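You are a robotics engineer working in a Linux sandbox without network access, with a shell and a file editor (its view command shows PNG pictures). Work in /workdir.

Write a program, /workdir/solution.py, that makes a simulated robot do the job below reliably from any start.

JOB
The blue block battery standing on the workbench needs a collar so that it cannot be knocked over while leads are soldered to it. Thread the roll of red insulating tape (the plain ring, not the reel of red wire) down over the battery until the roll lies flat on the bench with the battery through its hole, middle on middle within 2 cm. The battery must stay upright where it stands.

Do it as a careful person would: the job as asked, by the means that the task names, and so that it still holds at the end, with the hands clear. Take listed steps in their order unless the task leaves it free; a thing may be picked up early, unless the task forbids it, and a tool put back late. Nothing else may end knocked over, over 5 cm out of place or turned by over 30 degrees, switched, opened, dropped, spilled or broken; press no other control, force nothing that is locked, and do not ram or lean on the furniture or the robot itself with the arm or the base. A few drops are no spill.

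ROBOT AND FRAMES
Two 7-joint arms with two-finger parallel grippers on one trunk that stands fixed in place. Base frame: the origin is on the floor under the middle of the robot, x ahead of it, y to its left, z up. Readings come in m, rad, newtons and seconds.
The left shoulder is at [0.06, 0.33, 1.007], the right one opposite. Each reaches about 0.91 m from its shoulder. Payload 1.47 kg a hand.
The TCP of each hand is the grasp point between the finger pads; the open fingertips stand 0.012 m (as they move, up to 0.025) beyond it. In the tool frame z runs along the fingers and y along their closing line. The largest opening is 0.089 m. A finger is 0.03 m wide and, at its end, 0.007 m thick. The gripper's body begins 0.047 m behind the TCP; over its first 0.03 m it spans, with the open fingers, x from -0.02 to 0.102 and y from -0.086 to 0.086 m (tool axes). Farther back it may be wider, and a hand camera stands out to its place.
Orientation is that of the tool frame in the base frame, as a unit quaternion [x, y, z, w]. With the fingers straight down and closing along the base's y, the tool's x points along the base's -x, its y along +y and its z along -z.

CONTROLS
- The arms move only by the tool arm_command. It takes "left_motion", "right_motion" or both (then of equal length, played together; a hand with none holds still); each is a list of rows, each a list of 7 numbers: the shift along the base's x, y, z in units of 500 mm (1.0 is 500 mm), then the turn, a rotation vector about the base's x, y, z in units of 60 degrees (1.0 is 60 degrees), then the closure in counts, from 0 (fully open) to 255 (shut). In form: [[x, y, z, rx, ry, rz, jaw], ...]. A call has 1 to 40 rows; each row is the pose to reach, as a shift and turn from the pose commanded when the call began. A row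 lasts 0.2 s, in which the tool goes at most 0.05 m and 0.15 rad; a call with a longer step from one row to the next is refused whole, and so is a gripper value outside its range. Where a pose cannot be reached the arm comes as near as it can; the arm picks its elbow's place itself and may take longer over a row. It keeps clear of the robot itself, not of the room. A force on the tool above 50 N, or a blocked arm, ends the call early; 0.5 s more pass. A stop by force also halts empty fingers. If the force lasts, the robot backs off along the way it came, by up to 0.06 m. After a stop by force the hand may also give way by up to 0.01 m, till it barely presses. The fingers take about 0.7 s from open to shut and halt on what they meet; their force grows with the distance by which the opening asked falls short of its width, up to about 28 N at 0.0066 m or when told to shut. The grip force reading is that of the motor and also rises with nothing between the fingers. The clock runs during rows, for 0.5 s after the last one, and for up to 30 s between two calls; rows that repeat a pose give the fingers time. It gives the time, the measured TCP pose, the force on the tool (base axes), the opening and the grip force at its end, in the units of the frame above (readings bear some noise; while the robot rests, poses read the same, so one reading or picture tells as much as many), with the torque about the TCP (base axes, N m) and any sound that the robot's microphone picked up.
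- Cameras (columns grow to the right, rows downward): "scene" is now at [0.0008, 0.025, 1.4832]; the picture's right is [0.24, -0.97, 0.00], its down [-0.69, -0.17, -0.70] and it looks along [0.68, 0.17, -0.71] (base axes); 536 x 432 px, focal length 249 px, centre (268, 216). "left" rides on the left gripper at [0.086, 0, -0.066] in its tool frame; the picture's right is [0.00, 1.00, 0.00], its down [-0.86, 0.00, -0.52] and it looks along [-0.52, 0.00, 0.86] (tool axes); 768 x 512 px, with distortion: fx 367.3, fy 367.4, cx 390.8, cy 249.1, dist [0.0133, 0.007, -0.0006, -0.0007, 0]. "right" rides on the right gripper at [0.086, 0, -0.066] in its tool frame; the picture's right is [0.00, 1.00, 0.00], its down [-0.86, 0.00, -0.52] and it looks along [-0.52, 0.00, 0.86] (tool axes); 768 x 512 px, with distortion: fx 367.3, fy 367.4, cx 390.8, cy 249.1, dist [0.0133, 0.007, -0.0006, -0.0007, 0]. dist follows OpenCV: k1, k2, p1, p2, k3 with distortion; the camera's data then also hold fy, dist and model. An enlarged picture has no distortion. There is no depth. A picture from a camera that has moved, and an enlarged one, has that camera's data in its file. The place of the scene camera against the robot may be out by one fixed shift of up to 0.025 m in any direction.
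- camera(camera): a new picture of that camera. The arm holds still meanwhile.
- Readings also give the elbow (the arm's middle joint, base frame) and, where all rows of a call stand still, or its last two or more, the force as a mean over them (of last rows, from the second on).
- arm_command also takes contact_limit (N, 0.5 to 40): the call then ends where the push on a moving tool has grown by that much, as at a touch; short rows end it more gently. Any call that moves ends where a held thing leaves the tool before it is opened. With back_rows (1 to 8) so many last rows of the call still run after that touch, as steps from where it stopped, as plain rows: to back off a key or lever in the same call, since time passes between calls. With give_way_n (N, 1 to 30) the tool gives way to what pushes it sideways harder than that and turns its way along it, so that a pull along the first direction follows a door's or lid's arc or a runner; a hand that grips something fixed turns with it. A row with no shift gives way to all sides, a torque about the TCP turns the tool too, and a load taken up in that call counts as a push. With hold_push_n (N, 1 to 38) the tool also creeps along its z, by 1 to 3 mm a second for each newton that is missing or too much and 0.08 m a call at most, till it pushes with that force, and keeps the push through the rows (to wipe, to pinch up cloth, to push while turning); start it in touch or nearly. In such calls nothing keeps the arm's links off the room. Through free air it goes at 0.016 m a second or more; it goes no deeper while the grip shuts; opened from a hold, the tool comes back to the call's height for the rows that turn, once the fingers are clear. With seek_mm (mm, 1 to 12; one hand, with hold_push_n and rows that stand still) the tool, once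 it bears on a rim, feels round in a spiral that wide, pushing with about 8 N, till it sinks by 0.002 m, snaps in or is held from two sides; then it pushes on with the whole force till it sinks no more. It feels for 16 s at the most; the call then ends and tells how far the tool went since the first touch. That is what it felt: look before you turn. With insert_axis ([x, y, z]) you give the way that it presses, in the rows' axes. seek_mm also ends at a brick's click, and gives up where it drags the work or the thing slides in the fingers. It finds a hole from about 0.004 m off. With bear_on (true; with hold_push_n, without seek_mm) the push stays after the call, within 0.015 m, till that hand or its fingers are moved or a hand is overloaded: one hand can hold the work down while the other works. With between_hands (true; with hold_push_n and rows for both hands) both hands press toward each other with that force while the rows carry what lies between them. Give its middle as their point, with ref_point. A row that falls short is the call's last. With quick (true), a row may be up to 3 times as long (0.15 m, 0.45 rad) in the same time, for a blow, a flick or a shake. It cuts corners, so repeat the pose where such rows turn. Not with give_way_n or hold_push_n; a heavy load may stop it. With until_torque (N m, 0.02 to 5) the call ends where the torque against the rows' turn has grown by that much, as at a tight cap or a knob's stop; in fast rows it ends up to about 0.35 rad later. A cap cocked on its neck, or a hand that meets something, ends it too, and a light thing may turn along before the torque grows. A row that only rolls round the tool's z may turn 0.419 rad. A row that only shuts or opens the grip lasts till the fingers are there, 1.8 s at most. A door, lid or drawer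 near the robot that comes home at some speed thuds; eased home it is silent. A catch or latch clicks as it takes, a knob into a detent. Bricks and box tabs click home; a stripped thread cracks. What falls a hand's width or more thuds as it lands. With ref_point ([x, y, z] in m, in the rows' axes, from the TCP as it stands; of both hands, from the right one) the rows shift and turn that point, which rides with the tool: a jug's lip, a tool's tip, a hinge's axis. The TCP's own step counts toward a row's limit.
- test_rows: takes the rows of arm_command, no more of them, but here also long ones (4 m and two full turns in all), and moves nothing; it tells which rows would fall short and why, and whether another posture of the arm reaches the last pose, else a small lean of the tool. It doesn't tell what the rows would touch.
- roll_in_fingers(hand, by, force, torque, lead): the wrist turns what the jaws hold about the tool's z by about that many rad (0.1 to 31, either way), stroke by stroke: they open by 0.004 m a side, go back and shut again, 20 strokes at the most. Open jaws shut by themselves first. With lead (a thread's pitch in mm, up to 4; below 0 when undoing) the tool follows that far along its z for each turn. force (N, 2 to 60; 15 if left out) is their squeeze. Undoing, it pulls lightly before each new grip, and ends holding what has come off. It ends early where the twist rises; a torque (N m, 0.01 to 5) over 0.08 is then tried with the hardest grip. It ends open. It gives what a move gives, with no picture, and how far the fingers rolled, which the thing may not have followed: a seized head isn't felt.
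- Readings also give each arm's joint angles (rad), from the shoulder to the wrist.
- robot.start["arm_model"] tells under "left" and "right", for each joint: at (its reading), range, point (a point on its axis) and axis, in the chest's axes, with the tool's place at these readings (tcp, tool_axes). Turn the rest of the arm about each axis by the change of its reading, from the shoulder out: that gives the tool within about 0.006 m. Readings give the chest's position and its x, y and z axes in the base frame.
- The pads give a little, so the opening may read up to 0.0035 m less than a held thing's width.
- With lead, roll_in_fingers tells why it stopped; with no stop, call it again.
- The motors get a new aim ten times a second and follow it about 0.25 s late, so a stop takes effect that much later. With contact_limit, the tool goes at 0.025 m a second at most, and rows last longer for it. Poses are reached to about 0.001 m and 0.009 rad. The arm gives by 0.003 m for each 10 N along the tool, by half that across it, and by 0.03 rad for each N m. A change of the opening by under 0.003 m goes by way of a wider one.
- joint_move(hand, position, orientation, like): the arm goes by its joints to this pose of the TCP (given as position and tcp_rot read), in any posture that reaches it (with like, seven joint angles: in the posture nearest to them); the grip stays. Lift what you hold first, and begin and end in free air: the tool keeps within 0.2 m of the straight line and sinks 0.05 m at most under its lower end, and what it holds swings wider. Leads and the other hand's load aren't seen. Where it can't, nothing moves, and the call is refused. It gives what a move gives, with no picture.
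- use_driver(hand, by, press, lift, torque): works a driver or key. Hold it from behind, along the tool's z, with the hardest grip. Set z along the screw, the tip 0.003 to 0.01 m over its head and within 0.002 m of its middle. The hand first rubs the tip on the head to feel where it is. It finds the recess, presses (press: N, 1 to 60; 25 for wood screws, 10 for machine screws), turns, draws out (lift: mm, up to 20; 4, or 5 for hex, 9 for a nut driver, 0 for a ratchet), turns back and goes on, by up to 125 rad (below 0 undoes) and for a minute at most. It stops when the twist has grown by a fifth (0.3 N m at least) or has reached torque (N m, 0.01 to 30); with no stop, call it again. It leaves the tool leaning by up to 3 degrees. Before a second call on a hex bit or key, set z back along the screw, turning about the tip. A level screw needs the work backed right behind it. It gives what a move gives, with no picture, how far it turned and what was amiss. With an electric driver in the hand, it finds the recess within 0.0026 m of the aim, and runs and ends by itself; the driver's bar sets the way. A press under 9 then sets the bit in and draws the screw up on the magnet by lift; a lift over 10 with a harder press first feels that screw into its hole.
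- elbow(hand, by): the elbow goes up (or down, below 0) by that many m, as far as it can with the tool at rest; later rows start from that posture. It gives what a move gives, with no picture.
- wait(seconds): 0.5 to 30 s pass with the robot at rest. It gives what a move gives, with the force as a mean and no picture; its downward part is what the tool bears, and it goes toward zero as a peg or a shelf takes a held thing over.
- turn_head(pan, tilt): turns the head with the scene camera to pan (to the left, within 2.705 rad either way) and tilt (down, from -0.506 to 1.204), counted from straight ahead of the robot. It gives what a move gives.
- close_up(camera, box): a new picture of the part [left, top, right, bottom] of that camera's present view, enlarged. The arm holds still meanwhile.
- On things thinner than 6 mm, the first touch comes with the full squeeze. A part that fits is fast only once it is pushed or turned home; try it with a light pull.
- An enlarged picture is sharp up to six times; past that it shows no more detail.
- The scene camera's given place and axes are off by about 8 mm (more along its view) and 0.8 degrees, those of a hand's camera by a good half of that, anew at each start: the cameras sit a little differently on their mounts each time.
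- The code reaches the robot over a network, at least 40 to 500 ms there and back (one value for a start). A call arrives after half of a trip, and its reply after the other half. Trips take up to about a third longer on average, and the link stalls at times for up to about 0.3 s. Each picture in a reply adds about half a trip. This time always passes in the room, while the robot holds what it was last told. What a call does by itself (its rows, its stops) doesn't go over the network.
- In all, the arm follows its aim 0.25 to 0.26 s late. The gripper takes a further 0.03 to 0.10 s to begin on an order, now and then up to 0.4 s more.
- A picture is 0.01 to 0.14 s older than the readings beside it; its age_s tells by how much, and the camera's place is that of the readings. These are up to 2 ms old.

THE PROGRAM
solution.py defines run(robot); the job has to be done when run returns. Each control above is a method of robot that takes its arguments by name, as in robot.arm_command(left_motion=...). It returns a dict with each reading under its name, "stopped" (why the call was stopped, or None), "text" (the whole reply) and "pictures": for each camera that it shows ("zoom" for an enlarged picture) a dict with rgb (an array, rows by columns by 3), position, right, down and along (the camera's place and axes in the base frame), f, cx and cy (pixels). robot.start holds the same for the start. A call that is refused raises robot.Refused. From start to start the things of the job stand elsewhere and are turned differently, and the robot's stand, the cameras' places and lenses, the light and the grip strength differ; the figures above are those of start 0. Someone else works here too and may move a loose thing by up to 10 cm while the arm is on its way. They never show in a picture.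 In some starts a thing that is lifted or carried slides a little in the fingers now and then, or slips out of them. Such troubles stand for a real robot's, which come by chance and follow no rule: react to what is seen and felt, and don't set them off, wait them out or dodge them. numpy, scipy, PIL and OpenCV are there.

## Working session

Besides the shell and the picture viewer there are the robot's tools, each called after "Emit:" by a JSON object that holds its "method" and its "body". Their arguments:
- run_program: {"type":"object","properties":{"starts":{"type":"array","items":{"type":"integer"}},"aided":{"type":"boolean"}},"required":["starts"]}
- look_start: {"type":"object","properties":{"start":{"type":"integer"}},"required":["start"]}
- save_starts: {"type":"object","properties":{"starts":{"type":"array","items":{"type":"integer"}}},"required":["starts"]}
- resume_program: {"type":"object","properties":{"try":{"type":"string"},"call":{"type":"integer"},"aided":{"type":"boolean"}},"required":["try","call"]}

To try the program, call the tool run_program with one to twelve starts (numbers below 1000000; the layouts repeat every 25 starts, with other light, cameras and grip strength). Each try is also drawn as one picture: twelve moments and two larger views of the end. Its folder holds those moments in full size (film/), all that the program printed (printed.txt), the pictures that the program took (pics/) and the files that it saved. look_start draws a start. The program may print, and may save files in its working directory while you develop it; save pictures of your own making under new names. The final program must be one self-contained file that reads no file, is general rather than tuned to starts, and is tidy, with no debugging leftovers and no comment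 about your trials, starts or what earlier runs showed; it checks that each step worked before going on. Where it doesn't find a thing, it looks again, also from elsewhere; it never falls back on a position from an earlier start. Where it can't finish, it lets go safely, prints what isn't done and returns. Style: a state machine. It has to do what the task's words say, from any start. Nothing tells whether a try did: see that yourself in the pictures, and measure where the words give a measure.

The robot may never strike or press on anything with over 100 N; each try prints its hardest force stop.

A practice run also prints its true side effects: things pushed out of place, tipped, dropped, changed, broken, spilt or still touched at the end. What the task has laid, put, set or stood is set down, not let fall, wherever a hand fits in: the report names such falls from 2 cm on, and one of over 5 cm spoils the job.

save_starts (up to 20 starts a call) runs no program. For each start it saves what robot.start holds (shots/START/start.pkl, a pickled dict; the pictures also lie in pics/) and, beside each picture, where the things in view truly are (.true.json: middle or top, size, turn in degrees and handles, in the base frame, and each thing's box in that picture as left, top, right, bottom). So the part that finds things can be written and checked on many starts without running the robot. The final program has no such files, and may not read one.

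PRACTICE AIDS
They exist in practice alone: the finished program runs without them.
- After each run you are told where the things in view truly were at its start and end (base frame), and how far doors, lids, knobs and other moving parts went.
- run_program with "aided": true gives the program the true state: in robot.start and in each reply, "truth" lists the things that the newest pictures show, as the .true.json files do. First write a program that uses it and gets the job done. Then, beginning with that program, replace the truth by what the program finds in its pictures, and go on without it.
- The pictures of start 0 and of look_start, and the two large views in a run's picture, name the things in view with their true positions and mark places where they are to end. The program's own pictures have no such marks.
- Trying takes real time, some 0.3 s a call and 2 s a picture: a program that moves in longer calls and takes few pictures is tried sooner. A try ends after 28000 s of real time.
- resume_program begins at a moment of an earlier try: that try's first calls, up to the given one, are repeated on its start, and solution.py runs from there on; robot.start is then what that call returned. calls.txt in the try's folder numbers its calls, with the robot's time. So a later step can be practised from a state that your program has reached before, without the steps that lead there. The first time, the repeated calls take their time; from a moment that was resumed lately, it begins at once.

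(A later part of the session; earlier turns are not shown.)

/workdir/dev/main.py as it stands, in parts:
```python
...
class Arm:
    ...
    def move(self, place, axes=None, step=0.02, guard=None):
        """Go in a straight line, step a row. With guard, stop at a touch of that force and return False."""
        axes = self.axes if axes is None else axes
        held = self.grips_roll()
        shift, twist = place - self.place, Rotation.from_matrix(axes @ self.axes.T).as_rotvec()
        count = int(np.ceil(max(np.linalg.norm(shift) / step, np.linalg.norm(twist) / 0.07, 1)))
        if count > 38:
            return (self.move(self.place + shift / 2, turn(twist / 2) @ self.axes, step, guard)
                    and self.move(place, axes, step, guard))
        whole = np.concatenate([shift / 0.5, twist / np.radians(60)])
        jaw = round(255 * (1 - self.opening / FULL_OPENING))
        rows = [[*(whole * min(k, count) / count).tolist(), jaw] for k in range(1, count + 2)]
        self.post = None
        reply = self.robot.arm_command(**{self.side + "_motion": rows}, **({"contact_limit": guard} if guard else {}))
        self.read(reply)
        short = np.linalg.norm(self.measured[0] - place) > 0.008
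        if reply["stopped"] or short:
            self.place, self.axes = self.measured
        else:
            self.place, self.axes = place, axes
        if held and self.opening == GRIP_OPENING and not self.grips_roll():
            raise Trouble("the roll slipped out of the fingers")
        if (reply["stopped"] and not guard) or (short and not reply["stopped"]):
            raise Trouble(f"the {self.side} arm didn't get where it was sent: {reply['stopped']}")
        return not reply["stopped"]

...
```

Emit:
{"method": "run_program", "body": {"starts": [50,52,53,55,58,60]}}

```text
start 50: the program ran to its end; ended at 108 s after 79 calls; force stops 0; side effects: none; picture: runs/014_start50/film.png
truly, at the start (base frame, m): insulating tape middle [0.76, -0.125, 0.809], turned 166.0 degrees; white workbench top top [1.16, -0.155, 0.8], turned -45.0 degrees; block battery middle [0.771, -0.027, 0.824], turned 0.0 degrees; black spare board middle [0.559, 0.212, 0.804], turned -71.0 degrees
truly, at the end (base frame, m): insulating tape middle [0.773, -0.027, 0.809], turned 154.0 degrees; white workbench top top [1.16, -0.155, 0.8], turned -45.0 degrees; block battery middle [0.771, -0.027, 0.824], turned 0.0 degrees; touch display middle [0.608, 0.526, 0.808], turned 32.0 degrees; gps usb plug middle [0.459, 0.659, 0.804], turned 154.0 degrees; touch lead micro plug middle [0.674, 0.464, 0.807], turned 32.0 degrees; black spare board middle [0.559, 0.212, 0.804], turned -71.0 degrees; usb card reader middle [0.617, 0.636, 0.819], turned 47.0 degrees; large video plug middle [0.695, 0.466, 0.806], turned 32.0 degrees; touch lead middle [0.68, 0.519, 0.805]; touch lead usb plug middle [0.618, 0.635, 0.81], turned 47.0 degrees; drive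 lead usb plug middle [0.631, 0.647, 0.81], turned 47.0 degrees; black mini computer middle [0.586, 0.687, 0.814], turned 47.0 degrees
truly, parts that move: heat dial turns from -125 (shut) to 125 (open) degrees: -125 at the start, -125 to -125 on the way, -125 at the end; soldering station switch turns from -10 (shut) to 10 (open) degrees: -10 at the start, -10 to -10 on the way, -10 at the end
  DROP on [ 0.826 -0.089  0.8  ]
  trouble: test drop
  middles 1.9 mm apart, the roll -0.2 mm over the bench
Done: the roll of tape lies flat on the bench round the upright battery.

start 52: the program ran to its end; ended at 138 s after 107 calls; force stops 0; side effects: none; picture: runs/014_start52/film.png
truly, at the start (base frame, m): insulating tape middle [0.602, 0.111, 0.809], turned -91.0 degrees; white workbench top top [1.089, -0.155, 0.8], turned -45.0 degrees; block battery middle [0.72, 0.149, 0.824], turned 0.0 degrees; black spare board middle [0.488, 0.212, 0.804], turned -71.0 degrees; stub aerial middle [0.647, 0.269, 0.804], turned 59.0 degrees; usb extender middle [0.657, 0.306, 0.804], turned 28.0 degrees; touch lead micro plug middle [0.603, 0.464, 0.807], turned 32.0 degrees; touch display middle [0.537, 0.526, 0.808], turned 32.0 degrees; large video plug middle [0.625, 0.465, 0.806], turned 32.0 degrees
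truly, at the end (base frame, m): insulating tape middle [0.721, 0.149, 0.809], turned -174.0 degrees; white workbench top top [1.089, -0.155, 0.8], turned -45.0 degrees; block battery middle [0.72, 0.149, 0.824], turned 0.0 degrees; touch display middle [0.537, 0.526, 0.808], turned 32.0 degrees; large video plug middle [0.625, 0.465, 0.806], turned 32.0 degrees; touch lead middle [0.609, 0.519, 0.805]; black spare board middle [0.488, 0.212, 0.804], turned -71.0 degrees; gps usb plug middle [0.388, 0.659, 0.804], turned 154.0 degrees; drive lead middle [0.624, 0.581, 0.803]; drive lead usb plug middle [0.56, 0.647, 0.81], turned 47.0 degrees; stub aerial middle [0.644, 0.272, 0.804], turned 60.0 degrees; usb extender middle [0.657, 0.306, 0.804], turned 28.0 degrees; black mini computer middle [0.515, 0.687, 0.814], turned 47.0 degrees
truly, parts that move: soldering station switch turns from -10 (shut) to 10 (open) degrees: -10 at the start, -10 to -10 on the way, -10 at the end; heat dial turns from -125 (shut) to 125 (open) degrees: -125 at the start, -125 to -125 on the way, -125 at the end
  trouble: the roll is no longer where it lay
  DROP on [0.642 0.276 0.8  ]
  trouble: test drop
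  middles 1.2 mm apart, the roll -0.1 mm over the bench
Done: the roll of tape lies flat on the bench round the upright battery.

start 53: the program ran to its end; ended at 104 s after 81 calls; force stops 0; side effects: tape tipped; picture: runs/014_start53/film.png
truly, at the start (base frame, m): insulating tape middle [0.58, 0.082, 0.809], turned -161.0 degrees; white workbench top top [1.124, -0.12, 0.8], turned -45.0 degrees; block battery middle [0.695, 0.158, 0.824], turned 0.0 degrees; black spare board middle [0.523, 0.248, 0.804], turned -71.0 degrees; stub aerial middle [0.682, 0.304, 0.804], turned 59.0 degrees; usb extender middle [0.692, 0.342, 0.804], turned 28.0 degrees
truly, at the end (base frame, m): 
truly, parts that move: soldering station switch turns from -10 (shut) to 10 (open) degrees: -10 at the start, -10 to -10 on the way, -10 at the end; heat dial turns from -125 (shut) to 125 (open) degrees: -125 at the start, -125 to -125 on the way, -125 at the end
  DROP at battery
  trouble: test drop
  middles 0.4 mm apart, the roll -0.2 mm over the bench
Done: the roll of tape lies flat on the bench round the upright battery.

start 55: the program ran to its end; ended at 166 s after 135 calls; force stops 0; side effects: none; picture: runs/014_start55/film.png
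truly, at the start (base frame, m): insulating tape middle [0.537, -0.126, 0.809], turned -68.0 degrees; white workbench top top [1.089, -0.155, 0.8], turned -45.0 degrees; block battery middle [0.737, 0.041, 0.824], turned 0.0 degrees; black spare board middle [0.488, 0.212, 0.804], turned -71.0 degrees; stub aerial middle [0.647, 0.269, 0.804], turned 59.0 degrees; usb extender middle [0.657, 0.306, 0.804], turned 28.0 degrees; touch lead micro plug middle [0.603, 0.464, 0.807], turned 32.0 degrees; large video plug middle [0.625, 0.465, 0.806], turned 32.0 degrees; touch display middle [0.537, 0.526, 0.808], turned 32.0 degrees; blue memory stick middle [0.78, 0.245, 0.804], turned 105.0 degrees; touch lead middle [0.609, 0.519, 0.805]
truly, at the end (base frame, m): insulating tape middle [0.738, 0.042, 0.809], turned -92.0 degrees; white workbench top top [1.089, -0.155, 0.8], turned -45.0 degrees; block battery middle [0.737, 0.041, 0.824], turned 0.0 degrees; black spare board middle [0.488, 0.212, 0.804], turned -71.0 degrees; stub aerial middle [0.647, 0.269, 0.804], turned 59.0 degrees; usb extender middle [0.657, 0.306, 0.804], turned 28.0 degrees; large video plug middle [0.625, 0.465, 0.806], turned 32.0 degrees; touch display middle [0.537, 0.526, 0.808], turned 32.0 degrees; touch lead middle [0.609, 0.519, 0.805]; blue memory stick middle [0.778, 0.245, 0.804], turned 106.0 degrees
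truly, parts that move: soldering station switch turns from -10 (shut) to 10 (open) degrees: -10 at the start, -10 to -10 on the way, -10 at the end; heat dial turns from -125 (shut) to 125 (open) degrees: -125 at the start, -125 to -125 on the way, -125 at the end; bottom left small parts cabinet drawer slides from 0 (shut) to 125 (open) mm: 0 at the start, 0 to 0 on the way, 0 at the end
  DROP on [0.778 0.24  0.799]
  trouble: test drop
  trouble: the hole couldn't be brought over the battery
  middles 1.3 mm apart, the roll 0.2 mm over the bench
Done: the roll of tape lies flat on the bench round the upright battery.

start 58: the program ran to its end; ended at 201 s after 117 calls; force stops 0; side effects: none; picture: runs/014_start58/film.png
truly, at the start (base frame, m): insulating tape middle [0.636, -0.01, 0.809], turned -125.0 degrees; white workbench top top [1.23, -0.155, 0.8], turned -45.0 degrees; block battery middle [0.73, 0.233, 0.824], turned 0.0 degrees; black spare board middle [0.629, 0.212, 0.804], turned -71.0 degrees
truly, at the end (base frame, m): insulating tape middle [0.731, 0.233, 0.809], turned -130.0 degrees; white workbench top top [1.23, -0.155, 0.8], turned -45.0 degrees; block battery middle [0.73, 0.233, 0.824], turned 0.0 degrees; black spare board middle [0.63, 0.211, 0.804], turned -71.0 degrees; stub aerial middle [0.788, 0.269, 0.804], turned 59.0 degrees; touch display middle [0.678, 0.526, 0.808], turned 32.0 degrees; usb extender middle [0.798, 0.306, 0.804], turned 28.0 degrees; touch lead micro plug middle [0.745, 0.464, 0.807], turned 32.0 degrees; large video plug middle [0.766, 0.466, 0.806], turned 32.0 degrees
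truly, parts that move: soldering station switch turns from -10 (shut) to 10 (open) degrees: -10 at the start, -10 to -10 on the way, -10 at the end; heat dial turns from -125 (shut) to 125 (open) degrees: -125 at the start, -125 to -125 on the way, -125 at the end
  DROP on [0.643 0.201 0.799]
  trouble: test drop
  trouble: the right arm didn't get where it was sent: None
  middles 0.7 mm apart, the roll -0.1 mm over the bench
Done: the roll of tape lies flat on the bench round the upright battery.

start 60: the program ran to its end; ended at 180 s after 136 calls; force stops 0; side effects: none; picture: runs/014_start60/film.png
truly, at the start (base frame, m): insulating tape middle [0.749, -0.051, 0.809], turned -95.0 degrees; white workbench top top [1.124, -0.19, 0.8], turned -45.0 degrees; block battery middle [0.755, 0.085, 0.824], turned 0.0 degrees; black spare board middle [0.523, 0.177, 0.804], turned -71.0 degrees; stub aerial middle [0.682, 0.234, 0.804], turned 59.0 degrees; usb extender middle [0.692, 0.271, 0.804], turned 28.0 degrees; touch lead micro plug middle [0.639, 0.428, 0.807], turned 32.0 degrees; touch display middle [0.572, 0.491, 0.808], turned 32.0 degrees; large video plug middle [0.66, 0.43, 0.806], turned 32.0 degrees; touch lead middle [0.644, 0.484, 0.805]
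truly, at the end (base frame, m): insulating tape middle [0.757, 0.086, 0.809], turned -114.0 degrees; white workbench top top [1.124, -0.19, 0.8], turned -45.0 degrees; block battery middle [0.755, 0.085, 0.824], turned 0.0 degrees; touch display middle [0.572, 0.491, 0.808], turned 32.0 degrees; touch lead micro plug middle [0.639, 0.428, 0.807], turned 32.0 degrees; touch lead middle [0.644, 0.484, 0.805]; large video plug middle [0.66, 0.43, 0.806], turned 32.0 degrees; black mini computer middle [0.551, 0.652, 0.814], turned 47.0 degrees; black spare board middle [0.523, 0.177, 0.804], turned -71.0 degrees; tied gps cable middle [0.409, 0.716, 0.808], turned -35.0 degrees
truly, parts that move: soldering station switch turns from -10 (shut) to 10 (open) degrees: -10 at the start, -10 to -10 on the way, -10 at the end; heat dial turns from -125 (shut) to 125 (open) degrees: -125 at the start, -125 to -125 on the way, -125 at the end; bottom left small parts cabinet drawer slides from 0 (shut) to 125 (open) mm: 0 at the start, 0 to 0 on the way, 0 at the end; third left small parts cabinet drawer slides from 0 (shut) to 125 (open) mm: 0 at the start, 0 to 0 on the way, 0 at the end
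  DROP on [0.85  0.217 0.8  ]
  trouble: test drop
  trouble: the hole couldn't be brought over the battery
  middles 1.5 mm apart, the roll -0.5 mm over the bench
Done: the roll of tape lies flat on the bench round the upright battery.
```

```bash
cd /workdir && f(){ sed 's/arm_command/ac/; s/ F=\[[^]]*\]//; s/ stop=None//; s/ lim=None//; /camera/d' | cut -c1-170; }; awk '/# align/{c++} c==1' runs/014_start55/log.txt | head -45 | f; echo ======; awk '/# align/{c++} c==1' runs/014_start60/log.txt | head -22 | f;  echo =====; grep -B22 -A8 "didn't get" runs/014_start58/log.txt | f
```

```text
# align
67 ac left t=88.8 rows=8 p=[0.735, 0.0432, 0.8908] w=0.0621 g=28.0 q=[0.312, 0.637, 0.089, 1.677, -0.194, 0.159, 0.143]
#   in hand [-15.0, -1.1, 24.2] lean 38.3 side 4.7
#   battery True score 0.89 at [0.7378, 0.041] off [-0.7 -1.9]
69 ac left t=90.4 rows=4 lim=2.5 p=[0.7341, 0.0423, 0.8828] w=0.0621 g=28.3 q=[0.321, 0.651, 0.08, 1.681, -0.197, 0.141, 0.15]
#   in hand [-14.9, -0.6, 24.8] lean 38.3 side 4.7
#   battery True score 0.80 at [0.738, 0.0406] off [ 0.2 -0.8]
71 ac left t=91.5 rows=2 lim=2.5 p=[0.7342, 0.0423, 0.8831] w=0.0621 g=28.1 q=[0.319, 0.651, 0.08, 1.681, -0.195, 0.141, 0.148]
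#   in hand [-15.0, -0.5, 24.9] lean 38.3 side 4.7
#   battery True score 0.79 at [0.7379, 0.0406] off [ 0.  -0.7]
73 ac left t=92.8 rows=2 lim=2.5 p=[0.7355, 0.0423, 0.8839] w=0.0621 g=28.1 q=[0.318, 0.651, 0.084, 1.676, -0.195, 0.145, 0.147]
#   in hand [-15.3, -0.7, 24.8] lean 38.3 side 4.8
#   battery True score 0.82 at [0.7377, 0.0407] off [-1.2 -0.9]
75 ac left t=94.0 rows=2 lim=2.5 p=[0.7346, 0.0422, 0.8838] w=0.0621 g=28.1 q=[0.319, 0.649, 0.082, 1.681, -0.195, 0.143, 0.148]
#   in hand [-15.5, -0.5, 24.6] lean 38.3 side 4.7
#   battery True score 0.81 at [0.7377, 0.0407] off [ 0.  -0.8]
77 ac left t=95.1 rows=2 lim=2.5 p=[0.7346, 0.0422, 0.8838] w=0.0621 g=27.6 q=[0.319, 0.649, 0.082, 1.681, -0.195, 0.143, 0.148]
#   in hand [-15.6, -0.5, 24.7] lean 38.3 side 4.7
#   battery True score 0.78 at [0.7376, 0.0407] off [-0.1 -0.8]
79 ac left t=96.3 rows=2 lim=2.5 p=[0.7346, 0.0422, 0.8838] w=0.0621 g=27.7 q=[0.319, 0.649, 0.082, 1.681, -0.195, 0.143, 0.148]
#   in hand [-15.6, -0.5, 24.7] lean 38.3 side 4.7
#   battery True score 0.78 at [0.7377, 0.0407] off [ 0.  -0.7]
81 ac left t=97.4 rows=2 lim=2.5 p=[0.735, 0.0421, 0.8837] w=0.0621 g=28.0 q=[0.319, 0.651, 0.082, 1.677, -0.195, 0.145, 0.148]
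#   in hand [-15.0, -0.9, 24.6] lean 38.3 side 4.7
#   battery True score 0.75 at [0.7379, 0.0409] off [-0.8 -0.6]
83 ac left t=98.6 rows=2 lim=2.5 p=[0.734, 0.042, 0.8828] w=0.0621 g=28.0 q=[0.321, 0.651, 0.08, 1.682, -0.197, 0.141, 0.15]
#   in hand [-15.3, -0.8, 24.9] lean 38.3 side 4.7
#   battery True score 0.85 at [0.7379, 0.0409] off [ 0.3 -0.5]
85 ac left t=99.8 rows=2 lim=2.5 p=[0.7342, 0.0419, 0.8841] w=0.0621 g=28.9 q=[0.321, 0.649, 0.08, 1.681, -0.195, 0.143, 0.15]
#   trouble: the hole couldn't be brought over the battery
# set_aside
86 ac left t=101.0 rows=2 p=[0.7342, 0.0419, 0.8896] w=0.0621 g=27.7 q=[0.318, 0.639, 0.086, 1.679, -0.194, 0.155, 0.147]
87 ac left t=103.2 rows=7 p=[0.7514, 0.1718, 0.8911] w=0.0621 g=27.8 q=[0.152, 0.565, 0.066, 1.798, -0.154, 0.11, 0.115]
88 ac left t=107.4 rows=19 lim=3.0 p=[0.7516, 0.1701, 0.8306] w=0.0621 g=27.2 q=[0.185, 0.688, 0.026, 1.796, -0.161, -0.012, 0.133] stop=stopped in row 18 (left hand): th
89 ac left t=109.0 rows=4 p=[0.751, 0.1706, 0.8301] w=0.0714 g=0.0 q=[0.183, 0.688, 0.026, 1.796, -0.161, -0.014, 0.131]
90 ac left t=110.9 rows=7 p=[0.7514, 0.1711, 0.8995] w=0.0714 g=0.0 q=[0.15, 0.55, 0.073, 1.796, -0.147, 0.127, 0.11]
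======
# align
67 ac left t=90.2 rows=8 p=[0.7509, 0.0866, 0.8913] w=0.0628 g=23.3 q=[0.274, 0.634, 0.042, 1.756, -0.243, -0.024, 0.204]
#   in hand [-15.9, 1.6, 22.7] lean 44.9 side -6.8
#   battery True score 0.95 at [0.7559, 0.0845] off [1.2 1. ]
69 ac left t=92.1 rows=4 lim=2.5 p=[0.7521, 0.0859, 0.8838] w=0.0628 g=22.7 q=[0.279, 0.653, 0.035, 1.749, -0.243, -0.037, 0.206]
#   in hand [-15.9, 1.4, 23.0] lean 44.9 side -6.8
#   battery True score 0.92 at [0.7561, 0.0845] off [-0.1  1.6]
71 ac left t=93.6 rows=2 lim=2.5 p=[0.7509, 0.0862, 0.8836] w=0.0628 g=23.3 q=[0.281, 0.649, 0.035, 1.754, -0.243, -0.04, 0.206]
#   in hand [-15.7, 1.6, 23.3] lean 44.8 side -6.8
#   battery True score 0.95 at [0.7559, 0.0843] off [0.8 1.4]
73 ac left t=95.0 rows=2 lim=2.5 p=[0.7509, 0.0863, 0.8835] w=0.0628 g=22.7 q=[0.281, 0.651, 0.035, 1.754, -0.243, -0.04, 0.206]
#   in hand [-15.6, 1.5, 23.3] lean 44.8 side -6.8
#   battery True score 0.94 at [0.756, 0.0844] off [0.7 1.3]
75 ac left t=96.5 rows=2 lim=2.5 p=[0.7507, 0.0871, 0.8835] w=0.0628 g=22.8 q=[0.278, 0.649, 0.035, 1.758, -0.243, -0.042, 0.206]
#   in hand [-15.7, 1.4, 23.4] lean 44.8 side -6.8
#   battery True score 0.93 at [0.7563, 0.0844] off [1.1 0.4]
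77 ac left t=98.0 rows=2 lim=2.5 p=[0.7521, 0.0867, 0.8845] w=0.0628 g=22.8 q=[0.276, 0.651, 0.038, 1.749, -0.243, -0.037, 0.204]
=====
# approach
53 joint_move left t=85.8 rows=0 p=[0.4399, 0.4296, 1.1467] w=0.0888 g=0.1 q=[-0.305, -0.904, 0.016, 2.66, 0.257, 0.501, -0.304]
54 joint_move right t=88.9 rows=0 p=[0.6406, 0.1797, 0.9585] w=0.0887 g=0.0 q=[0.087, 0.843, 0.792, 1.461, 0.017, 0.309, -0.794]
55 ac right t=90.8 rows=4 p=[0.6402, 0.1797, 0.9586] w=0.0789 g=0.0 q=[0.087, 0.843, 0.794, 1.463, 0.017, 0.307, -0.796]
56 ac right t=92.5 rows=4 p=[0.6404, 0.1791, 0.9004] w=0.0789 g=0.0 q=[0.093, 0.941, 0.785, 1.489, 0.0, 0.209, -0.845]
58 ac right t=96.2 rows=10 lim=4.0 p=[0.6393, 0.1806, 0.8595] w=0.0789 g=0.0 q=[0.105, 1.019, 0.775, 1.487, -0.016, 0.148, -0.876]
60 ac right t=99.8 rows=10 lim=3.0 p=[0.6403, 0.1814, 0.8332] w=0.0789 g=0.0 q=[0.113, 1.077, 0.77, 1.47, -0.028, 0.12, -0.899]
# grip
62 ac right t=102.7 rows=4 p=[0.6403, 0.1814, 0.8334] w=0.0611 g=27.3 q=[0.113, 1.077, 0.77, 1.47, -0.028, 0.12, -0.899]
63 ac right t=104.4 rows=4 p=[0.6402, 0.1818, 0.8916] w=0.0611 g=27.9 q=[0.099, 0.96, 0.782, 1.484, -0.009, 0.197, -0.843]
#   in hand [-18.5, -0.4, 21.7] lean 39.3 side 0.9
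# carry
65 ac right t=108.3 rows=10 p=[0.6561, 0.1687, 0.8876] w=0.0611 g=27.9 q=[0.716, 0.78, -0.021, 1.447, 0.047, 0.23, -0.028]
#   in hand [-18.5, -0.0, 21.5] lean 39.4 side 0.9
#   battery True score 0.94 at [0.7315, 0.2343] off [76.  65.9]
# align
67 ac right t=111.5 rows=8 p=[0.7204, 0.2259, 0.8874] w=0.0611 g=28.1 q=[0.707, 1.332, -0.028, 0.447, 0.031, 0.679, -0.002]
#   trouble: the right arm didn't get where it was sent: None
# set_aside
68 ac right t=113.9 rows=4 p=[0.6727, 0.1774, 0.8887] w=0.0611 g=28.2 q=[0.738, 0.846, -0.059, 1.33, 0.031, 0.278, 0.031]
69 ac right t=115.7 rows=4 p=[0.6802, 0.1101, 0.8879] w=0.0611 g=27.9 q=[0.644, 0.724, -0.03, 1.55, 0.044, 0.178, -0.03]
70 ac right t=119.8 rows=19 lim=3.0 p=[0.6815, 0.1106, 0.8369] w=0.0605 g=28.2 q=[0.639, 0.822, -0.023, 1.543, 0.042, 0.086, -0.031] stop=stopped in row 16 (right hand): 
71 ac right t=121.8 rows=4 p=[0.6806, 0.1094, 0.8369] w=0.072 g=0.1 q=[0.639, 0.817, -0.023, 1.55, 0.042, 0.082, -0.031]
72 ac right t=124.1 rows=7 p=[0.6811, 0.1097, 0.9059] w=0.072 g=0.1 q=[0.642, 0.695, -0.03, 1.543, 0.037, 0.213, -0.024]
# recover
# withdraw
```

```bash
cd /workdir && cat dev/build.sh && wc -l dev/main.py && sed -n 1,480p dev/main.py
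```

```text
#!/bin/bash
# build.sh clean | log [hookfile]
cd /workdir
if [ "$1" = clean ]; then cp dev/main.py solution.py; else cat dev/main.py dev/logtail.py $2 > solution.py; fi
python3 -c "import solution"
954 dev/main.py
"""Thread the roll of red tape down over the upright block battery.

The roll is gripped across its rim with the hand leaning forward, so that the hand's camera looks down
through the hole. Roll and battery are then measured in the same picture and brought onto one axis.
Lengths are in metres, angles in radians, places in the base frame unless said otherwise.
"""

from dataclasses import dataclass

import cv2
import numpy as np
from scipy import ndimage
from scipy.spatial.transform import Rotation

UP = np.array([0.0, 0.0, 1.0])

# The two things.
ROLL_RADIUS, CORE_RADIUS, HOLE_RADIUS, ROLL_HEIGHT = 0.031, 0.0204, 0.01725, 0.019
BATTERY_LENGTH, BATTERY_WIDTH, BATTERY_CORNER = 0.0265, 0.0175, 0.0028
BATTERY_BODY, BATTERY_HEIGHT = 0.045, 0.0485

# The robot.
FULL_OPENING, FINGER_WIDTH, FINGER_THICKNESS = 0.089, 0.03, 0.007
WRIST_BEHIND_TCP, WRIST_OFFSET, WRIST_NEAREST, WRIST_FARTHEST = 0.247, 0.076, 0.22, 0.643
CAMERA_IN_TOOL = np.array([0.0863, 0.0, -0.0657])
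CAMERA_AXES_IN_TOOL = np.array([[0.0, 1.0, 0.0], [-0.8558, 0.0, -0.5173], [-0.5173, 0.0, 0.8558]])

# The way of working. Heights are those of the roll's underside over the bench.
PICK_OPENING, GRIP_OPENING, RELEASE_OPENING = 0.079, 0.044, 0.072
FINGER_GAP = 0.003
CARRY_HEIGHT, ENTRY_HEIGHT, ENGAGED_HEIGHT = BATTERY_HEIGHT + 0.011, BATTERY_HEIGHT + 0.004, BATTERY_BODY - 0.010
STAND_OFF, CARRY_ROOM, GRIPPER_ROOM = 0.10, 0.065, 0.018
BEST_TILT = np.radians(45)
THREADING_TILTS = np.radians([45, 40, 50])
ALL_TILTS = np.radians([45, 40, 50, 30, 20, 10])
TILT_TOLERANCE = np.radians(11)
SCAN_TILT, SCAN_HEIGHT = np.radians(38), 0.16
SCAN_STEPS = ((0.08, 0.07), (0.08, -0.07), (0.0, 0.0))  # the camera's place: back and sideways from the thing
# Poses of the left hand: the TCP from its shoulder, heading and tilt. They are mirrored for the right hand.
REST = ((0.38, 0.10, 0.14), 0.15, 0.90)
LOOKOUTS = (
    ((0.44, -0.05, 0.11), -0.40, 1.01),
    ((0.54, -0.12, 0.09), -0.10, 0.80),
    ((0.44, -0.10, 0.16), -0.50, 0.55),
    ((0.46, 0.00, 0.13), 0.20, 0.95),
)
MOST_STEPS, MOST_SURVEYS = 90, 12


class Trouble(Exception):
    """A step went wrong in a way that calls for a fresh look at everything."""


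# ---------------------------------------------------------------- shapes

def turn(vector):
    return Rotation.from_rotvec(vector).as_matrix()


def direction(heading):
    return np.array([np.cos(heading), np.sin(heading), 0.0])


def apart(one, other):
    """The level distance between two places."""
    return float(np.linalg.norm((one - other)[:2]))


def tool_axes(heading, tilt):
    """The hand with its closing line level, its fingers leaning towards the heading, its camera on top."""
    x = direction(heading) * np.cos(tilt) + UP * np.sin(tilt)
    z = direction(heading) * np.sin(tilt) - UP * np.cos(tilt)
    return np.column_stack([x, np.cross(z, x), z])


def fingertip(opening):
    """How far the fingertips stand beyond the TCP."""
    return float(np.interp(opening, [0.0, 0.04, 0.062, 0.078, FULL_OPENING], [0.025, 0.024, 0.0204, 0.016, 0.012]))


def circle(radius, z, count=72):
    angle = np.linspace(0, 2 * np.pi, count, endpoint=False)
    return np.column_stack([radius * np.cos(angle), radius * np.sin(angle), np.full(count, z)])


def battery_shape():
    half = np.array([BATTERY_LENGTH, BATTERY_WIDTH, 2 * BATTERY_CORNER]) / 2 - BATTERY_CORNER
    return np.vstack([half * (a, b, 0) + circle(BATTERY_CORNER, z, 16)
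                      for a in (-1, 1) for b in (-1, 1) for z in (0, BATTERY_BODY)])


def fingertip_shape(side, opening):
    """The end of one finger with its pad, in the tool frame."""
    half, tip = FINGER_WIDTH / 2, fingertip(opening)
    back = [(x, y, z) for x in (0.002 - half, half) for y in (0.002, FINGER_THICKNESS) for z in (-0.012, 0)]
    pad = [(x, 0, z) for x in (0.0015 - half, half - 0.0015) for z in (-0.012, -0.0008)]
    return (np.array(back + pad) + (0, opening / 2, tip)) * (1, side, 1)


def gripper_shape(opening):
    """Points on those parts of the gripper that come near the bench, in the tool frame."""
    behind_tip = np.arange(0, 0.07, 0.006)
    thickness = np.interp(behind_tip, [0, 0.015, 0.04, 0.06], [FINGER_THICKNESS, 0.010, 0.018, 0.042])
    fingers = [(x, side * (opening / 2 + y), fingertip(opening) - back)
               for back, thick in zip(behind_tip, thickness) for y in (0, thick / 2, thick)
               for x in np.linspace(-FINGER_WIDTH / 2, FINGER_WIDTH / 2, 4) for side in (-1, 1)]
    body = [(x, y, z) for x, z in ((-0.02, -0.047), (0.02, -0.047), (-0.025, -0.07), (-0.04, -0.095), (-0.04, -0.12))
            for y in np.linspace(-0.06, 0.06, 13)]
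    box_below = [(-0.058, y, z) for y in np.linspace(-0.02, 0.02, 5) for z in np.linspace(-0.12, -0.08, 5)]
    camera_mount = [(x, y, -0.047) for x in np.linspace(0.04, 0.102, 5) for y in np.linspace(-0.03, 0.03, 5)]
    return np.array(fingers + body + box_below + camera_mount)


ROLL_SHAPE = np.vstack([circle(ROLL_RADIUS, 0), circle(ROLL_RADIUS, ROLL_HEIGHT)])
CORE_SHAPE = circle(CORE_RADIUS, ROLL_HEIGHT)
MOUTH_SHAPE = circle(HOLE_RADIUS, 0)
BATTERY_SHAPE = battery_shape()
LEANS = [turn(lean * direction(heading)) for lean in np.radians([20, 45, 70, 90]) for heading in np.arange(12) * np.pi / 6]


@dataclass
class Pose:
    """Where a thing is: the middle of its underside, its axes, and how well a picture bore that out."""
    foot: np.ndarray
    axes: np.ndarray
    score: float = 0.0

    def put(self, shape):
        return self.foot + shape @ self.axes.T

    def lean(self):
        return float(np.arccos(min(1.0, self.axes[2, 2])))


# ---------------------------------------------------------------- seeing

class View:
    """A picture, undistorted and with the bench's colour taken as white, and the camera that took it."""

    def __init__(self, picture):
        self.focal = np.array([picture["f"], picture.get("fy", picture["f"])])
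        self.centre = np.array([picture["cx"], picture["cy"]])
        self.axes = np.array([picture["right"], picture["down"], picture["along"]])
        self.place = np.array(picture["position"], float)
        self.matrix = np.array([[self.focal[0], 0, self.centre[0]], [0, self.focal[1], self.centre[1]], [0, 0, 1]])
        rgb = np.ascontiguousarray(picture["rgb"], np.float32)
        maps = cv2.initUndistortRectifyMap(self.matrix, np.array(picture.get("dist", np.zeros(5)), float), None,
                                           self.matrix, rgb.shape[1::-1], cv2.CV_32FC1)
        rgb = cv2.remap(rgb, *maps, cv2.INTER_LINEAR, borderMode=cv2.BORDER_REPLICATE)
        some = rgb[::4, ::4].reshape(-1, 3)
        pale = some[(some.min(1) > 0.78 * some.max(1)) & (some.min(1) > 0.5 * np.percentile(some, 80))]
        white = np.median(pale if len(pale) > 100 else some, 0) + 1
        rgb = cv2.GaussianBlur(rgb / white, (0, 0), 0.7)
        r, g, b = cv2.split(rgb)
        self.grey, self.redness, self.blueness = (r + g + b) / 3, r - (g + b) / 2, b - (r + g) / 2
        self.red = (r > 1.6 * g) & (r - g > 0.06) & (g - b < 0.25 * (r - g))
        self.blue = (b > 1.3 * g) & (b > 1.4 * r) & (b - g > 0.05)
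        bench = (rgb.min(2) > 0.8 * rgb.max(2)) & (self.grey > 0.48)
        floor = (r > 1.1 * g) & (r < 1.6 * g) & (g > b) & (g < 1.45 * b) & (self.grey > 0.25)
        self.bare, self.empty = (cv2.erode(cv2.medianBlur(mask.astype(np.uint8), 3), np.ones((3, 3), np.uint8))
                                 for mask in (bench, bench | floor))

    def project(self, points):
        local = (points - self.place) @ self.axes.T
        return self.centre + self.focal * local[..., :2] / np.maximum(local[..., 2:], 1e-3)

    def ray(self, pixel):
        return np.append((pixel - self.centre) / self.focal, 1) @ self.axes

    def on_level(self, pixel, z):
        ray = self.ray(pixel)
        return self.place + ray * (z - self.place[2]) / ray[2]


def sample(image, pixels):
    pixels = pixels.astype(np.float32)
    return cv2.remap(image, pixels[..., 0], pixels[..., 1], cv2.INTER_LINEAR, borderMode=cv2.BORDER_REPLICATE)


def outline(view, points, count=96):
    """Evenly spread points on a convex shape's outline, and their outward normals in the picture."""
    pixels = view.project(points)
    hull = cv2.convexHull(pixels.astype(np.float32), returnPoints=False)[:, 0]
    hull = np.append(hull, hull[0])
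    sides = np.diff(pixels[hull], axis=0)
    lengths = np.maximum(np.linalg.norm(sides, axis=1), 1e-9)
    along = np.append(0, np.cumsum(lengths))
    at = (np.arange(count) + 0.5) / count * along[-1]
    side = np.searchsorted(along, at) - 1
    normals = np.column_stack([sides[side, 1], -sides[side, 0]]) / lengths[side, None]
    return np.column_stack([np.interp(at, along, points[hull, k]) for k in range(3)]), normals


def find_edges(image, pixels, normals, reach):
    """How far along each normal the image falls most steeply, and how steeply."""
    steps = np.arange(-reach - 1, reach + 1.01, 0.5)
    profile = sample(image, pixels[:, None] + steps[:, None] * normals[:, None])
    fall = -2 * ndimage.gaussian_filter1d(profile, 1.5, axis=1, order=1, mode="nearest")
    best = np.argmax(fall[:, 1:-1], axis=1) + 1
    before, peak, after = (fall[np.arange(len(best)), best + k] for k in (-1, 0, 1))
    between = (after - before) / np.maximum(2 * (2 * peak - before - after), 1e-9)
    return steps[best] + 0.5 * np.clip(between, -1, 1), np.where(peak >= np.maximum(before, after), peak, 0)


def fit(view, pose, contours, free, reaches):
    """Move a pose till its contours lie on the picture's edges.

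    A contour is a convex shape with an image that is higher inside it than outside. free names the shifts
    (0 to 2) and turns (3 to 5) allowed. Blur moves all edges alike; where the height is known, that is fitted
    as well. The score is the share of the contours that ends on an edge.
    """
    units = np.array([0.001, 0.001, 0.001, 0.03, 0.03, 0.03])
    damping = np.diag([0.02] * len(free) + [1e6 if 2 in free else 8.0])
    blur = 0.0
    for reach in reaches:
        slopes, misses, usable = [], [], []
        for shape, image in contours:
            points, normals = outline(view, pose.put(shape))
            pixels = view.project(points)
            miss, strength = find_edges(image, pixels + blur * normals, normals, reach)
            moves = [*np.eye(3), *(np.cross(axis, points - pose.foot) for axis in np.eye(3))]
            columns = [100 * np.sum((view.project(points + 0.01 * units[k] * moves[k]) - pixels) * normals, 1) for k in free]
            slopes.append(np.column_stack(columns + [np.ones(len(points))]))
            misses.append(miss + blur)
            usable.append(strength > max(0.008, 0.15 * np.percentile(strength, 80)))
        slopes, misses, usable = np.vstack(slopes), np.concatenate(misses), np.concatenate(usable)
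        step = np.append(np.zeros(len(free)), blur)
        for _ in range(4):
            weights = usable / (1 + ((misses - slopes @ step) / (0.35 * reach)) ** 2)
            step = np.linalg.solve(slopes.T @ (slopes * weights[:, None]) + damping, slopes.T @ (misses * weights))
        change = np.zeros(6)
        change[list(free)] = step[:-1]
        change *= units
        blur = float(np.clip(step[-1], -1.5, 1.5))
        score = float(np.mean(usable & (np.abs(misses - slopes @ np.append(step[:-1], blur)) < 1.0)))
        pose = Pose(pose.foot + change[:3], turn(change[3:]) @ pose.axes, score)
    return pose


def blobs(mask, smallest):
    """The convex outlines of a mask's patches."""
    joined = cv2.morphologyEx(mask.astype(np.uint8), cv2.MORPH_CLOSE, np.ones((5, 5), np.uint8))
    patches = cv2.findContours(joined, cv2.RETR_EXTERNAL, cv2.CHAIN_APPROX_SIMPLE)[0]
    hulls = [cv2.convexHull(patch).astype(np.float32) for patch in patches]
    return [hull for hull in hulls if cv2.contourArea(hull) >= smallest]


def middle(hull):
    moments = cv2.moments(hull)
    return np.array([moments["m10"], moments["m01"]]) / max(moments["m00"], 1e-9)


def silhouette(view, points):
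    return cv2.convexHull(view.project(points).astype(np.float32))


def overlap(one, other):
    shared = cv2.intersectConvexConvex(one, other)[0]
    return shared / max(cv2.contourArea(one) + cv2.contourArea(other) - shared, 1e-9)


def lay_over(view, hull, shape, axes, level=None):
    """Place a shape so that it covers a patch: standing on the level, or else as far off as its size says."""
    inner, pixel, depth = axes @ shape.mean(0), middle(hull), 0.3
    for _ in range(4):
        centre = view.place + depth * view.ray(pixel) if level is None else view.on_level(pixel, level + inner[2])
        pose = Pose(centre - inner, axes)
        seen = silhouette(view, pose.put(shape))
        pixel = pixel + middle(hull) - middle(seen)
        depth *= np.sqrt(cv2.contourArea(seen) / cv2.contourArea(hull))
    pose.score = overlap(hull, seen)
    return pose


def roll_contours(view):
    return [(ROLL_SHAPE, view.redness), (CORE_SHAPE, -view.redness)]


def fit_leaning_roll(view, guess, reaches):
    """Seen from its side, a roll shows no core; the outline alone then counts for less."""
    sight = (view.place - guess.foot) / np.linalg.norm(view.place - guess.foot)
    facing = sight @ guess.axes[:, 2] > 0.25
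    pose = fit(view, guess, roll_contours(view)[:1 + facing], range(6), reaches)
    pose.score *= 0.9 if facing else 0.7
    return pose


def find_rolls(view):
    """Red rings that have the tape's proportions: lying flat, or else leaning on something."""
    found = []
    for hull in blobs(view.red, 250):
        wide = max(3.0, 0.06 * np.sqrt(cv2.contourArea(hull)))
        reaches = (wide, wide, wide, 3, 2, 2)
        flat = lay_over(view, hull, ROLL_SHAPE, np.eye(3))
        poses = [fit(view, flat, roll_contours(view), (0, 1, 2), reaches)] if flat.score > 0.7 else []
        if not poses or poses[0].score < 0.8:
            guesses = sorted((lay_over(view, hull, ROLL_SHAPE, axes) for axes in LEANS), key=lambda pose: -pose.score)
            poses += [fit_leaning_roll(view, guess, reaches) for guess in guesses[:6] if guess.score > 0.8]
        found += sorted(poses, key=lambda pose: pose.score)[-1:]
    return [pose for pose in found if pose.score > 0.55]


def find_held_roll(view, guess):
    """The roll in the fingers. The lower rim of its hole, seen against the bench, tells how it leans."""
    guesses = [guess] + [pose for pose in find_rolls(view) if np.linalg.norm(pose.foot - guess.foot) < 0.04]
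    best = None
    for pose in guesses:
        pose = fit(view, pose, roll_contours(view), (0, 1, 2), (12, 8, 4))
        pose = fit(view, pose, roll_contours(view) + [(MOUTH_SHAPE, view.grey)], range(5), (12, 8, 5, 3, 2, 2))
        best = pose if best is None or pose.score > best.score else best
    return best if best.score > 0.45 else None


def fit_battery(view, guess, reach):
    """The battery near a guess; its score also counts how much of its outline is blue inside."""
    pose = fit(view, guess, [(BATTERY_SHAPE, view.blueness)], (0, 1, 5), (reach, 0.6 * reach, 3, 2, 2))
    inside = np.zeros(view.blue.shape, np.uint8)
    cv2.fillConvexPoly(inside, np.round(silhouette(view, pose.put(BATTERY_SHAPE))).astype(np.int32), 1)
    blue = np.count_nonzero(view.blue & (inside > 0)) / max(np.count_nonzero(inside), 1)
    pose.score *= min(1.0, blue / 0.4)
    return pose


def find_batteries(view, level):
    """Blue patches that have the outline of the battery standing on the bench."""
    found = []
    for hull in blobs(view.blue, 80):
        if view.ray(middle(hull))[2] < -0.3:
            pose = max((lay_over(view, hull, BATTERY_SHAPE, turn(UP * yaw), level) for yaw in np.arange(12) * np.pi / 12),
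                       key=lambda pose: pose.score)
            if pose.score > 0.5:
                found.append(fit_battery(view, pose, 5))
    return [pose for pose in found if pose.score > 0.4]


def camera_shift(view, opening):
    """How far the camera sits off its given place, in its own axes, told by where it sees the fingertips."""
    axes = view.axes.T @ CAMERA_AXES_IN_TOOL
    tcp = view.place - axes @ CAMERA_IN_TOOL
    shapes = [fingertip_shape(side, opening) for side in (-1, 1)]
    points, normals = map(np.vstack, zip(*(outline(view, tcp + shape @ axes.T, 24) for shape in shapes)))
    across, along = np.arange(-0.014, 0.0141, 0.001), np.arange(-0.025, 0.0251, 0.002)
    trials = np.stack(np.meshgrid(across, across, along), -1).reshape(-1, 3) @ view.axes
    pixels = view.project(points + trials[:, None])
    dark = np.clip((0.5 - view.grey) / 0.2, 0, 1)
    best = np.argmax(np.mean(2 * sample(dark, pixels - 3 * normals) - sample(dark, pixels + 3 * normals), axis=1))
    pose = fit(view, Pose(tcp + trials[best], axes), [(shape, -view.grey) for shape in shapes], (0, 1, 2), (6, 4, 3, 2, 2))
    return view.axes @ (tcp - pose.foot), pose.score


class Clutter:
    """The space over the bench, in layers. It is free where some picture sees bench or floor through it."""

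    CORNER, CELL, CELLS = np.array([0.2, -0.7]), 0.0025, (560, 360)
    HEIGHTS = np.arange(0.004, 0.105, 0.008)

    def __init__(self, views, level, taken=(), standing=()):
        """taken: (place, radius) of things to be left out; standing: (place, radius, height) of things to add."""
        self.level = level
        self.places = self.CORNER + self.CELL * np.stack(np.indices(self.CELLS[::-1]), -1)
        kept = np.ones(self.places.shape[:2], bool)
        for place, radius in taken:
            kept &= np.linalg.norm(self.places - place[:2], axis=-1) > radius
        self.distances = np.zeros((len(self.HEIGHTS), *kept.shape), np.float32)
        full = np.zeros_like(kept)
        for k, height in reversed(list(enumerate(self.HEIGHTS))):
            full |= kept & ~np.any([self.seen_before(view, view.empty, level + height) for view in views], axis=0)
            for place, radius, top in standing:
                if height < top:
                    full |= np.linalg.norm(self.places - place[:2], axis=-1) < radius
            self.distances[k] = self.distance_from(full)
        bench = np.any([self.seen_before(view, view.bare, level) for view in views], axis=0)
        self.bare_radius = self.distance_from(full | (kept & ~bench))

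    def distance_from(self, cells):
        return self.CELL * cv2.distanceTransform((~cells).astype(np.uint8), cv2.DIST_L2, 5)

    def seen_before(self, view, mask, z):
        """The cells at a height that a picture shows in front of the marked pixels."""
        cell_to_ray = np.column_stack([(0, self.CELL, 0), (self.CELL, 0, 0), np.append(self.CORNER, z) - view.place])
        ahead = (self.places - view.place[:2]) @ view.axes[2, :2] + (z - view.place[2]) * view.axes[2, 2] > 0
        return ahead & (cv2.warpPerspective(mask, view.matrix @ view.axes @ cell_to_ray, self.CELLS,
                                            flags=cv2.INTER_NEAREST | cv2.WARP_INVERSE_MAP) > 0)

    def cells(self, points):
        cells = np.round((points[..., :2] - self.CORNER) / self.CELL).astype(int)
        return tuple(np.clip(cells, 0, np.array(self.CELLS[::-1]) - 1).T)

    def room(self, points):
        """The level distance from each point to the nearest thing that stands about as high as it is."""
        layer = np.searchsorted(self.HEIGHTS, points[:, 2] - self.level - 0.008)
        return np.where(layer < len(self.HEIGHTS), self.distances[(layer % len(self.HEIGHTS), *self.cells(points))], np.inf)


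# ---------------------------------------------------------------- moving

class Arm:
    """One arm with its hand and camera. place and axes are the pose last commanded."""

    def __init__(self, robot, side):
        self.robot, self.side = robot, side
        self.mirror = 1 if side == "left" else -1
        model = robot.start["arm_model"][side]
        self.shoulder = np.array(robot.start["chest position"]) + model["point"][0]
        self.first_joint_sense = model["axis"][0][2]
        self.shift, self.shift_score = np.zeros(3), 0.0
        self.opening = FULL_OPENING
        self.post = None
        self.read(robot.start)
        self.place, self.axes = self.measured

    def read(self, reply):
        self.measured = (np.array(reply[self.side + "_position"]),
                         Rotation.from_quat(reply[self.side + "_tcp_rot"]).as_matrix())
        self.width = reply[self.side + "_width"]

    def grips_roll(self):
        return self.opening == GRIP_OPENING and abs(self.width - 2 * ROLL_RADIUS) < 0.005

    def bearing(self, place):
        return float(np.arctan2(*(place - self.shoulder)[1::-1]))

    def stretch(self, place, axes):
        """How far the wrist is from the shoulder at a pose of the tool."""
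        flange = (place - WRIST_BEHIND_TCP * axes[:, 2] - self.shoulder) @ axes
        return float(np.hypot(flange[2], np.hypot(flange[0], flange[1]) - WRIST_OFFSET))

    def strain(self, place, axes):
        """0 for an easy pose, about 1 at the ends of the arm's reach, infinite beyond them."""
        stretch = self.stretch(place, axes)
        if not WRIST_NEAREST < stretch < WRIST_FARTHEST:
            return np.inf
        return max(0.0, (stretch - 0.6) / (WRIST_FARTHEST - 0.6), (0.4 - stretch) / (0.4 - WRIST_NEAREST)) ** 2

    def swing(self, place, axes):
        """Go by the joints through free air, ending with the elbow up and the wrist untwisted."""
        while self.stretch(place, axes) > WRIST_FARTHEST - 0.01:
            place = place - 0.005 * direction(self.bearing(place))
        first = self.first_joint_sense * self.bearing(place - WRIST_BEHIND_TCP * axes[:, 2])
        self.post = None
        reply = self.robot.joint_move(hand=self.side, position=place.tolist(), like=[first, 0.1, 0, 2.0, 0, 0.1, 0],
                                      orientation=Rotation.from_matrix(axes).as_quat().tolist())
        self.read(reply)
        self.place, self.axes = place, axes
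        if reply["stopped"] or np.linalg.norm(self.measured[0] - place) > 0.01:
            self.place, self.axes = self.measured
            raise Trouble(f"the {self.side} arm didn't get where it was sent: {reply['stopped']}")

    def go_to(self, post):
        """Swing to the rest pose or to a lookout."""
        if self.post != post:
            offset, heading, tilt = post
            self.swing(self.shoulder + np.multiply(offset, (1, self.mirror, 1)), tool_axes(heading * self.mirror, tilt))
            self.post = post

    def move(self, place, axes=None, step=0.02, guard=None):
        """Go in a straight line, step a row. With guard, stop at a touch of that force and return False."""
        axes = self.axes if axes is None else axes
        held = self.grips_roll()
        shift, twist = place - self.place, Rotation.from_matrix(axes @ self.axes.T).as_rotvec()
        count = int(np.ceil(max(np.linalg.norm(shift) / step, np.linalg.norm(twist) / 0.07, 1)))
        if count > 38:
            return (self.move(self.place + shift / 2, turn(twist / 2) @ self.axes, step, guard)
                    and self.move(place, axes, step, guard))
        whole = np.concatenate([shift / 0.5, twist / np.radians(60)])
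        jaw = round(255 * (1 - self.opening / FULL_OPENING))
        rows = [[*(whole * min(k, count) / count).tolist(), jaw] for k in range(1, count + 2)]
        self.post = None
        reply = self.robot.arm_command(**{self.side + "_motion": rows}, **({"contact_limit": guard} if guard else {}))
        self.read(reply)
        short = np.linalg.norm(self.measured[0] - place) > 0.008
        if reply["stopped"] or short:
            self.place, self.axes = self.measured
        else:
            self.place, self.axes = place, axes
        if held and self.opening == GRIP_OPENING and not self.grips_roll():
            raise Trouble("the roll slipped out of the fingers")
        if (reply["stopped"] and not guard) or (short and not reply["stopped"]):
            raise Trouble(f"the {self.side} arm didn't get where it was sent: {reply['stopped']}")
        return not reply["stopped"]
```

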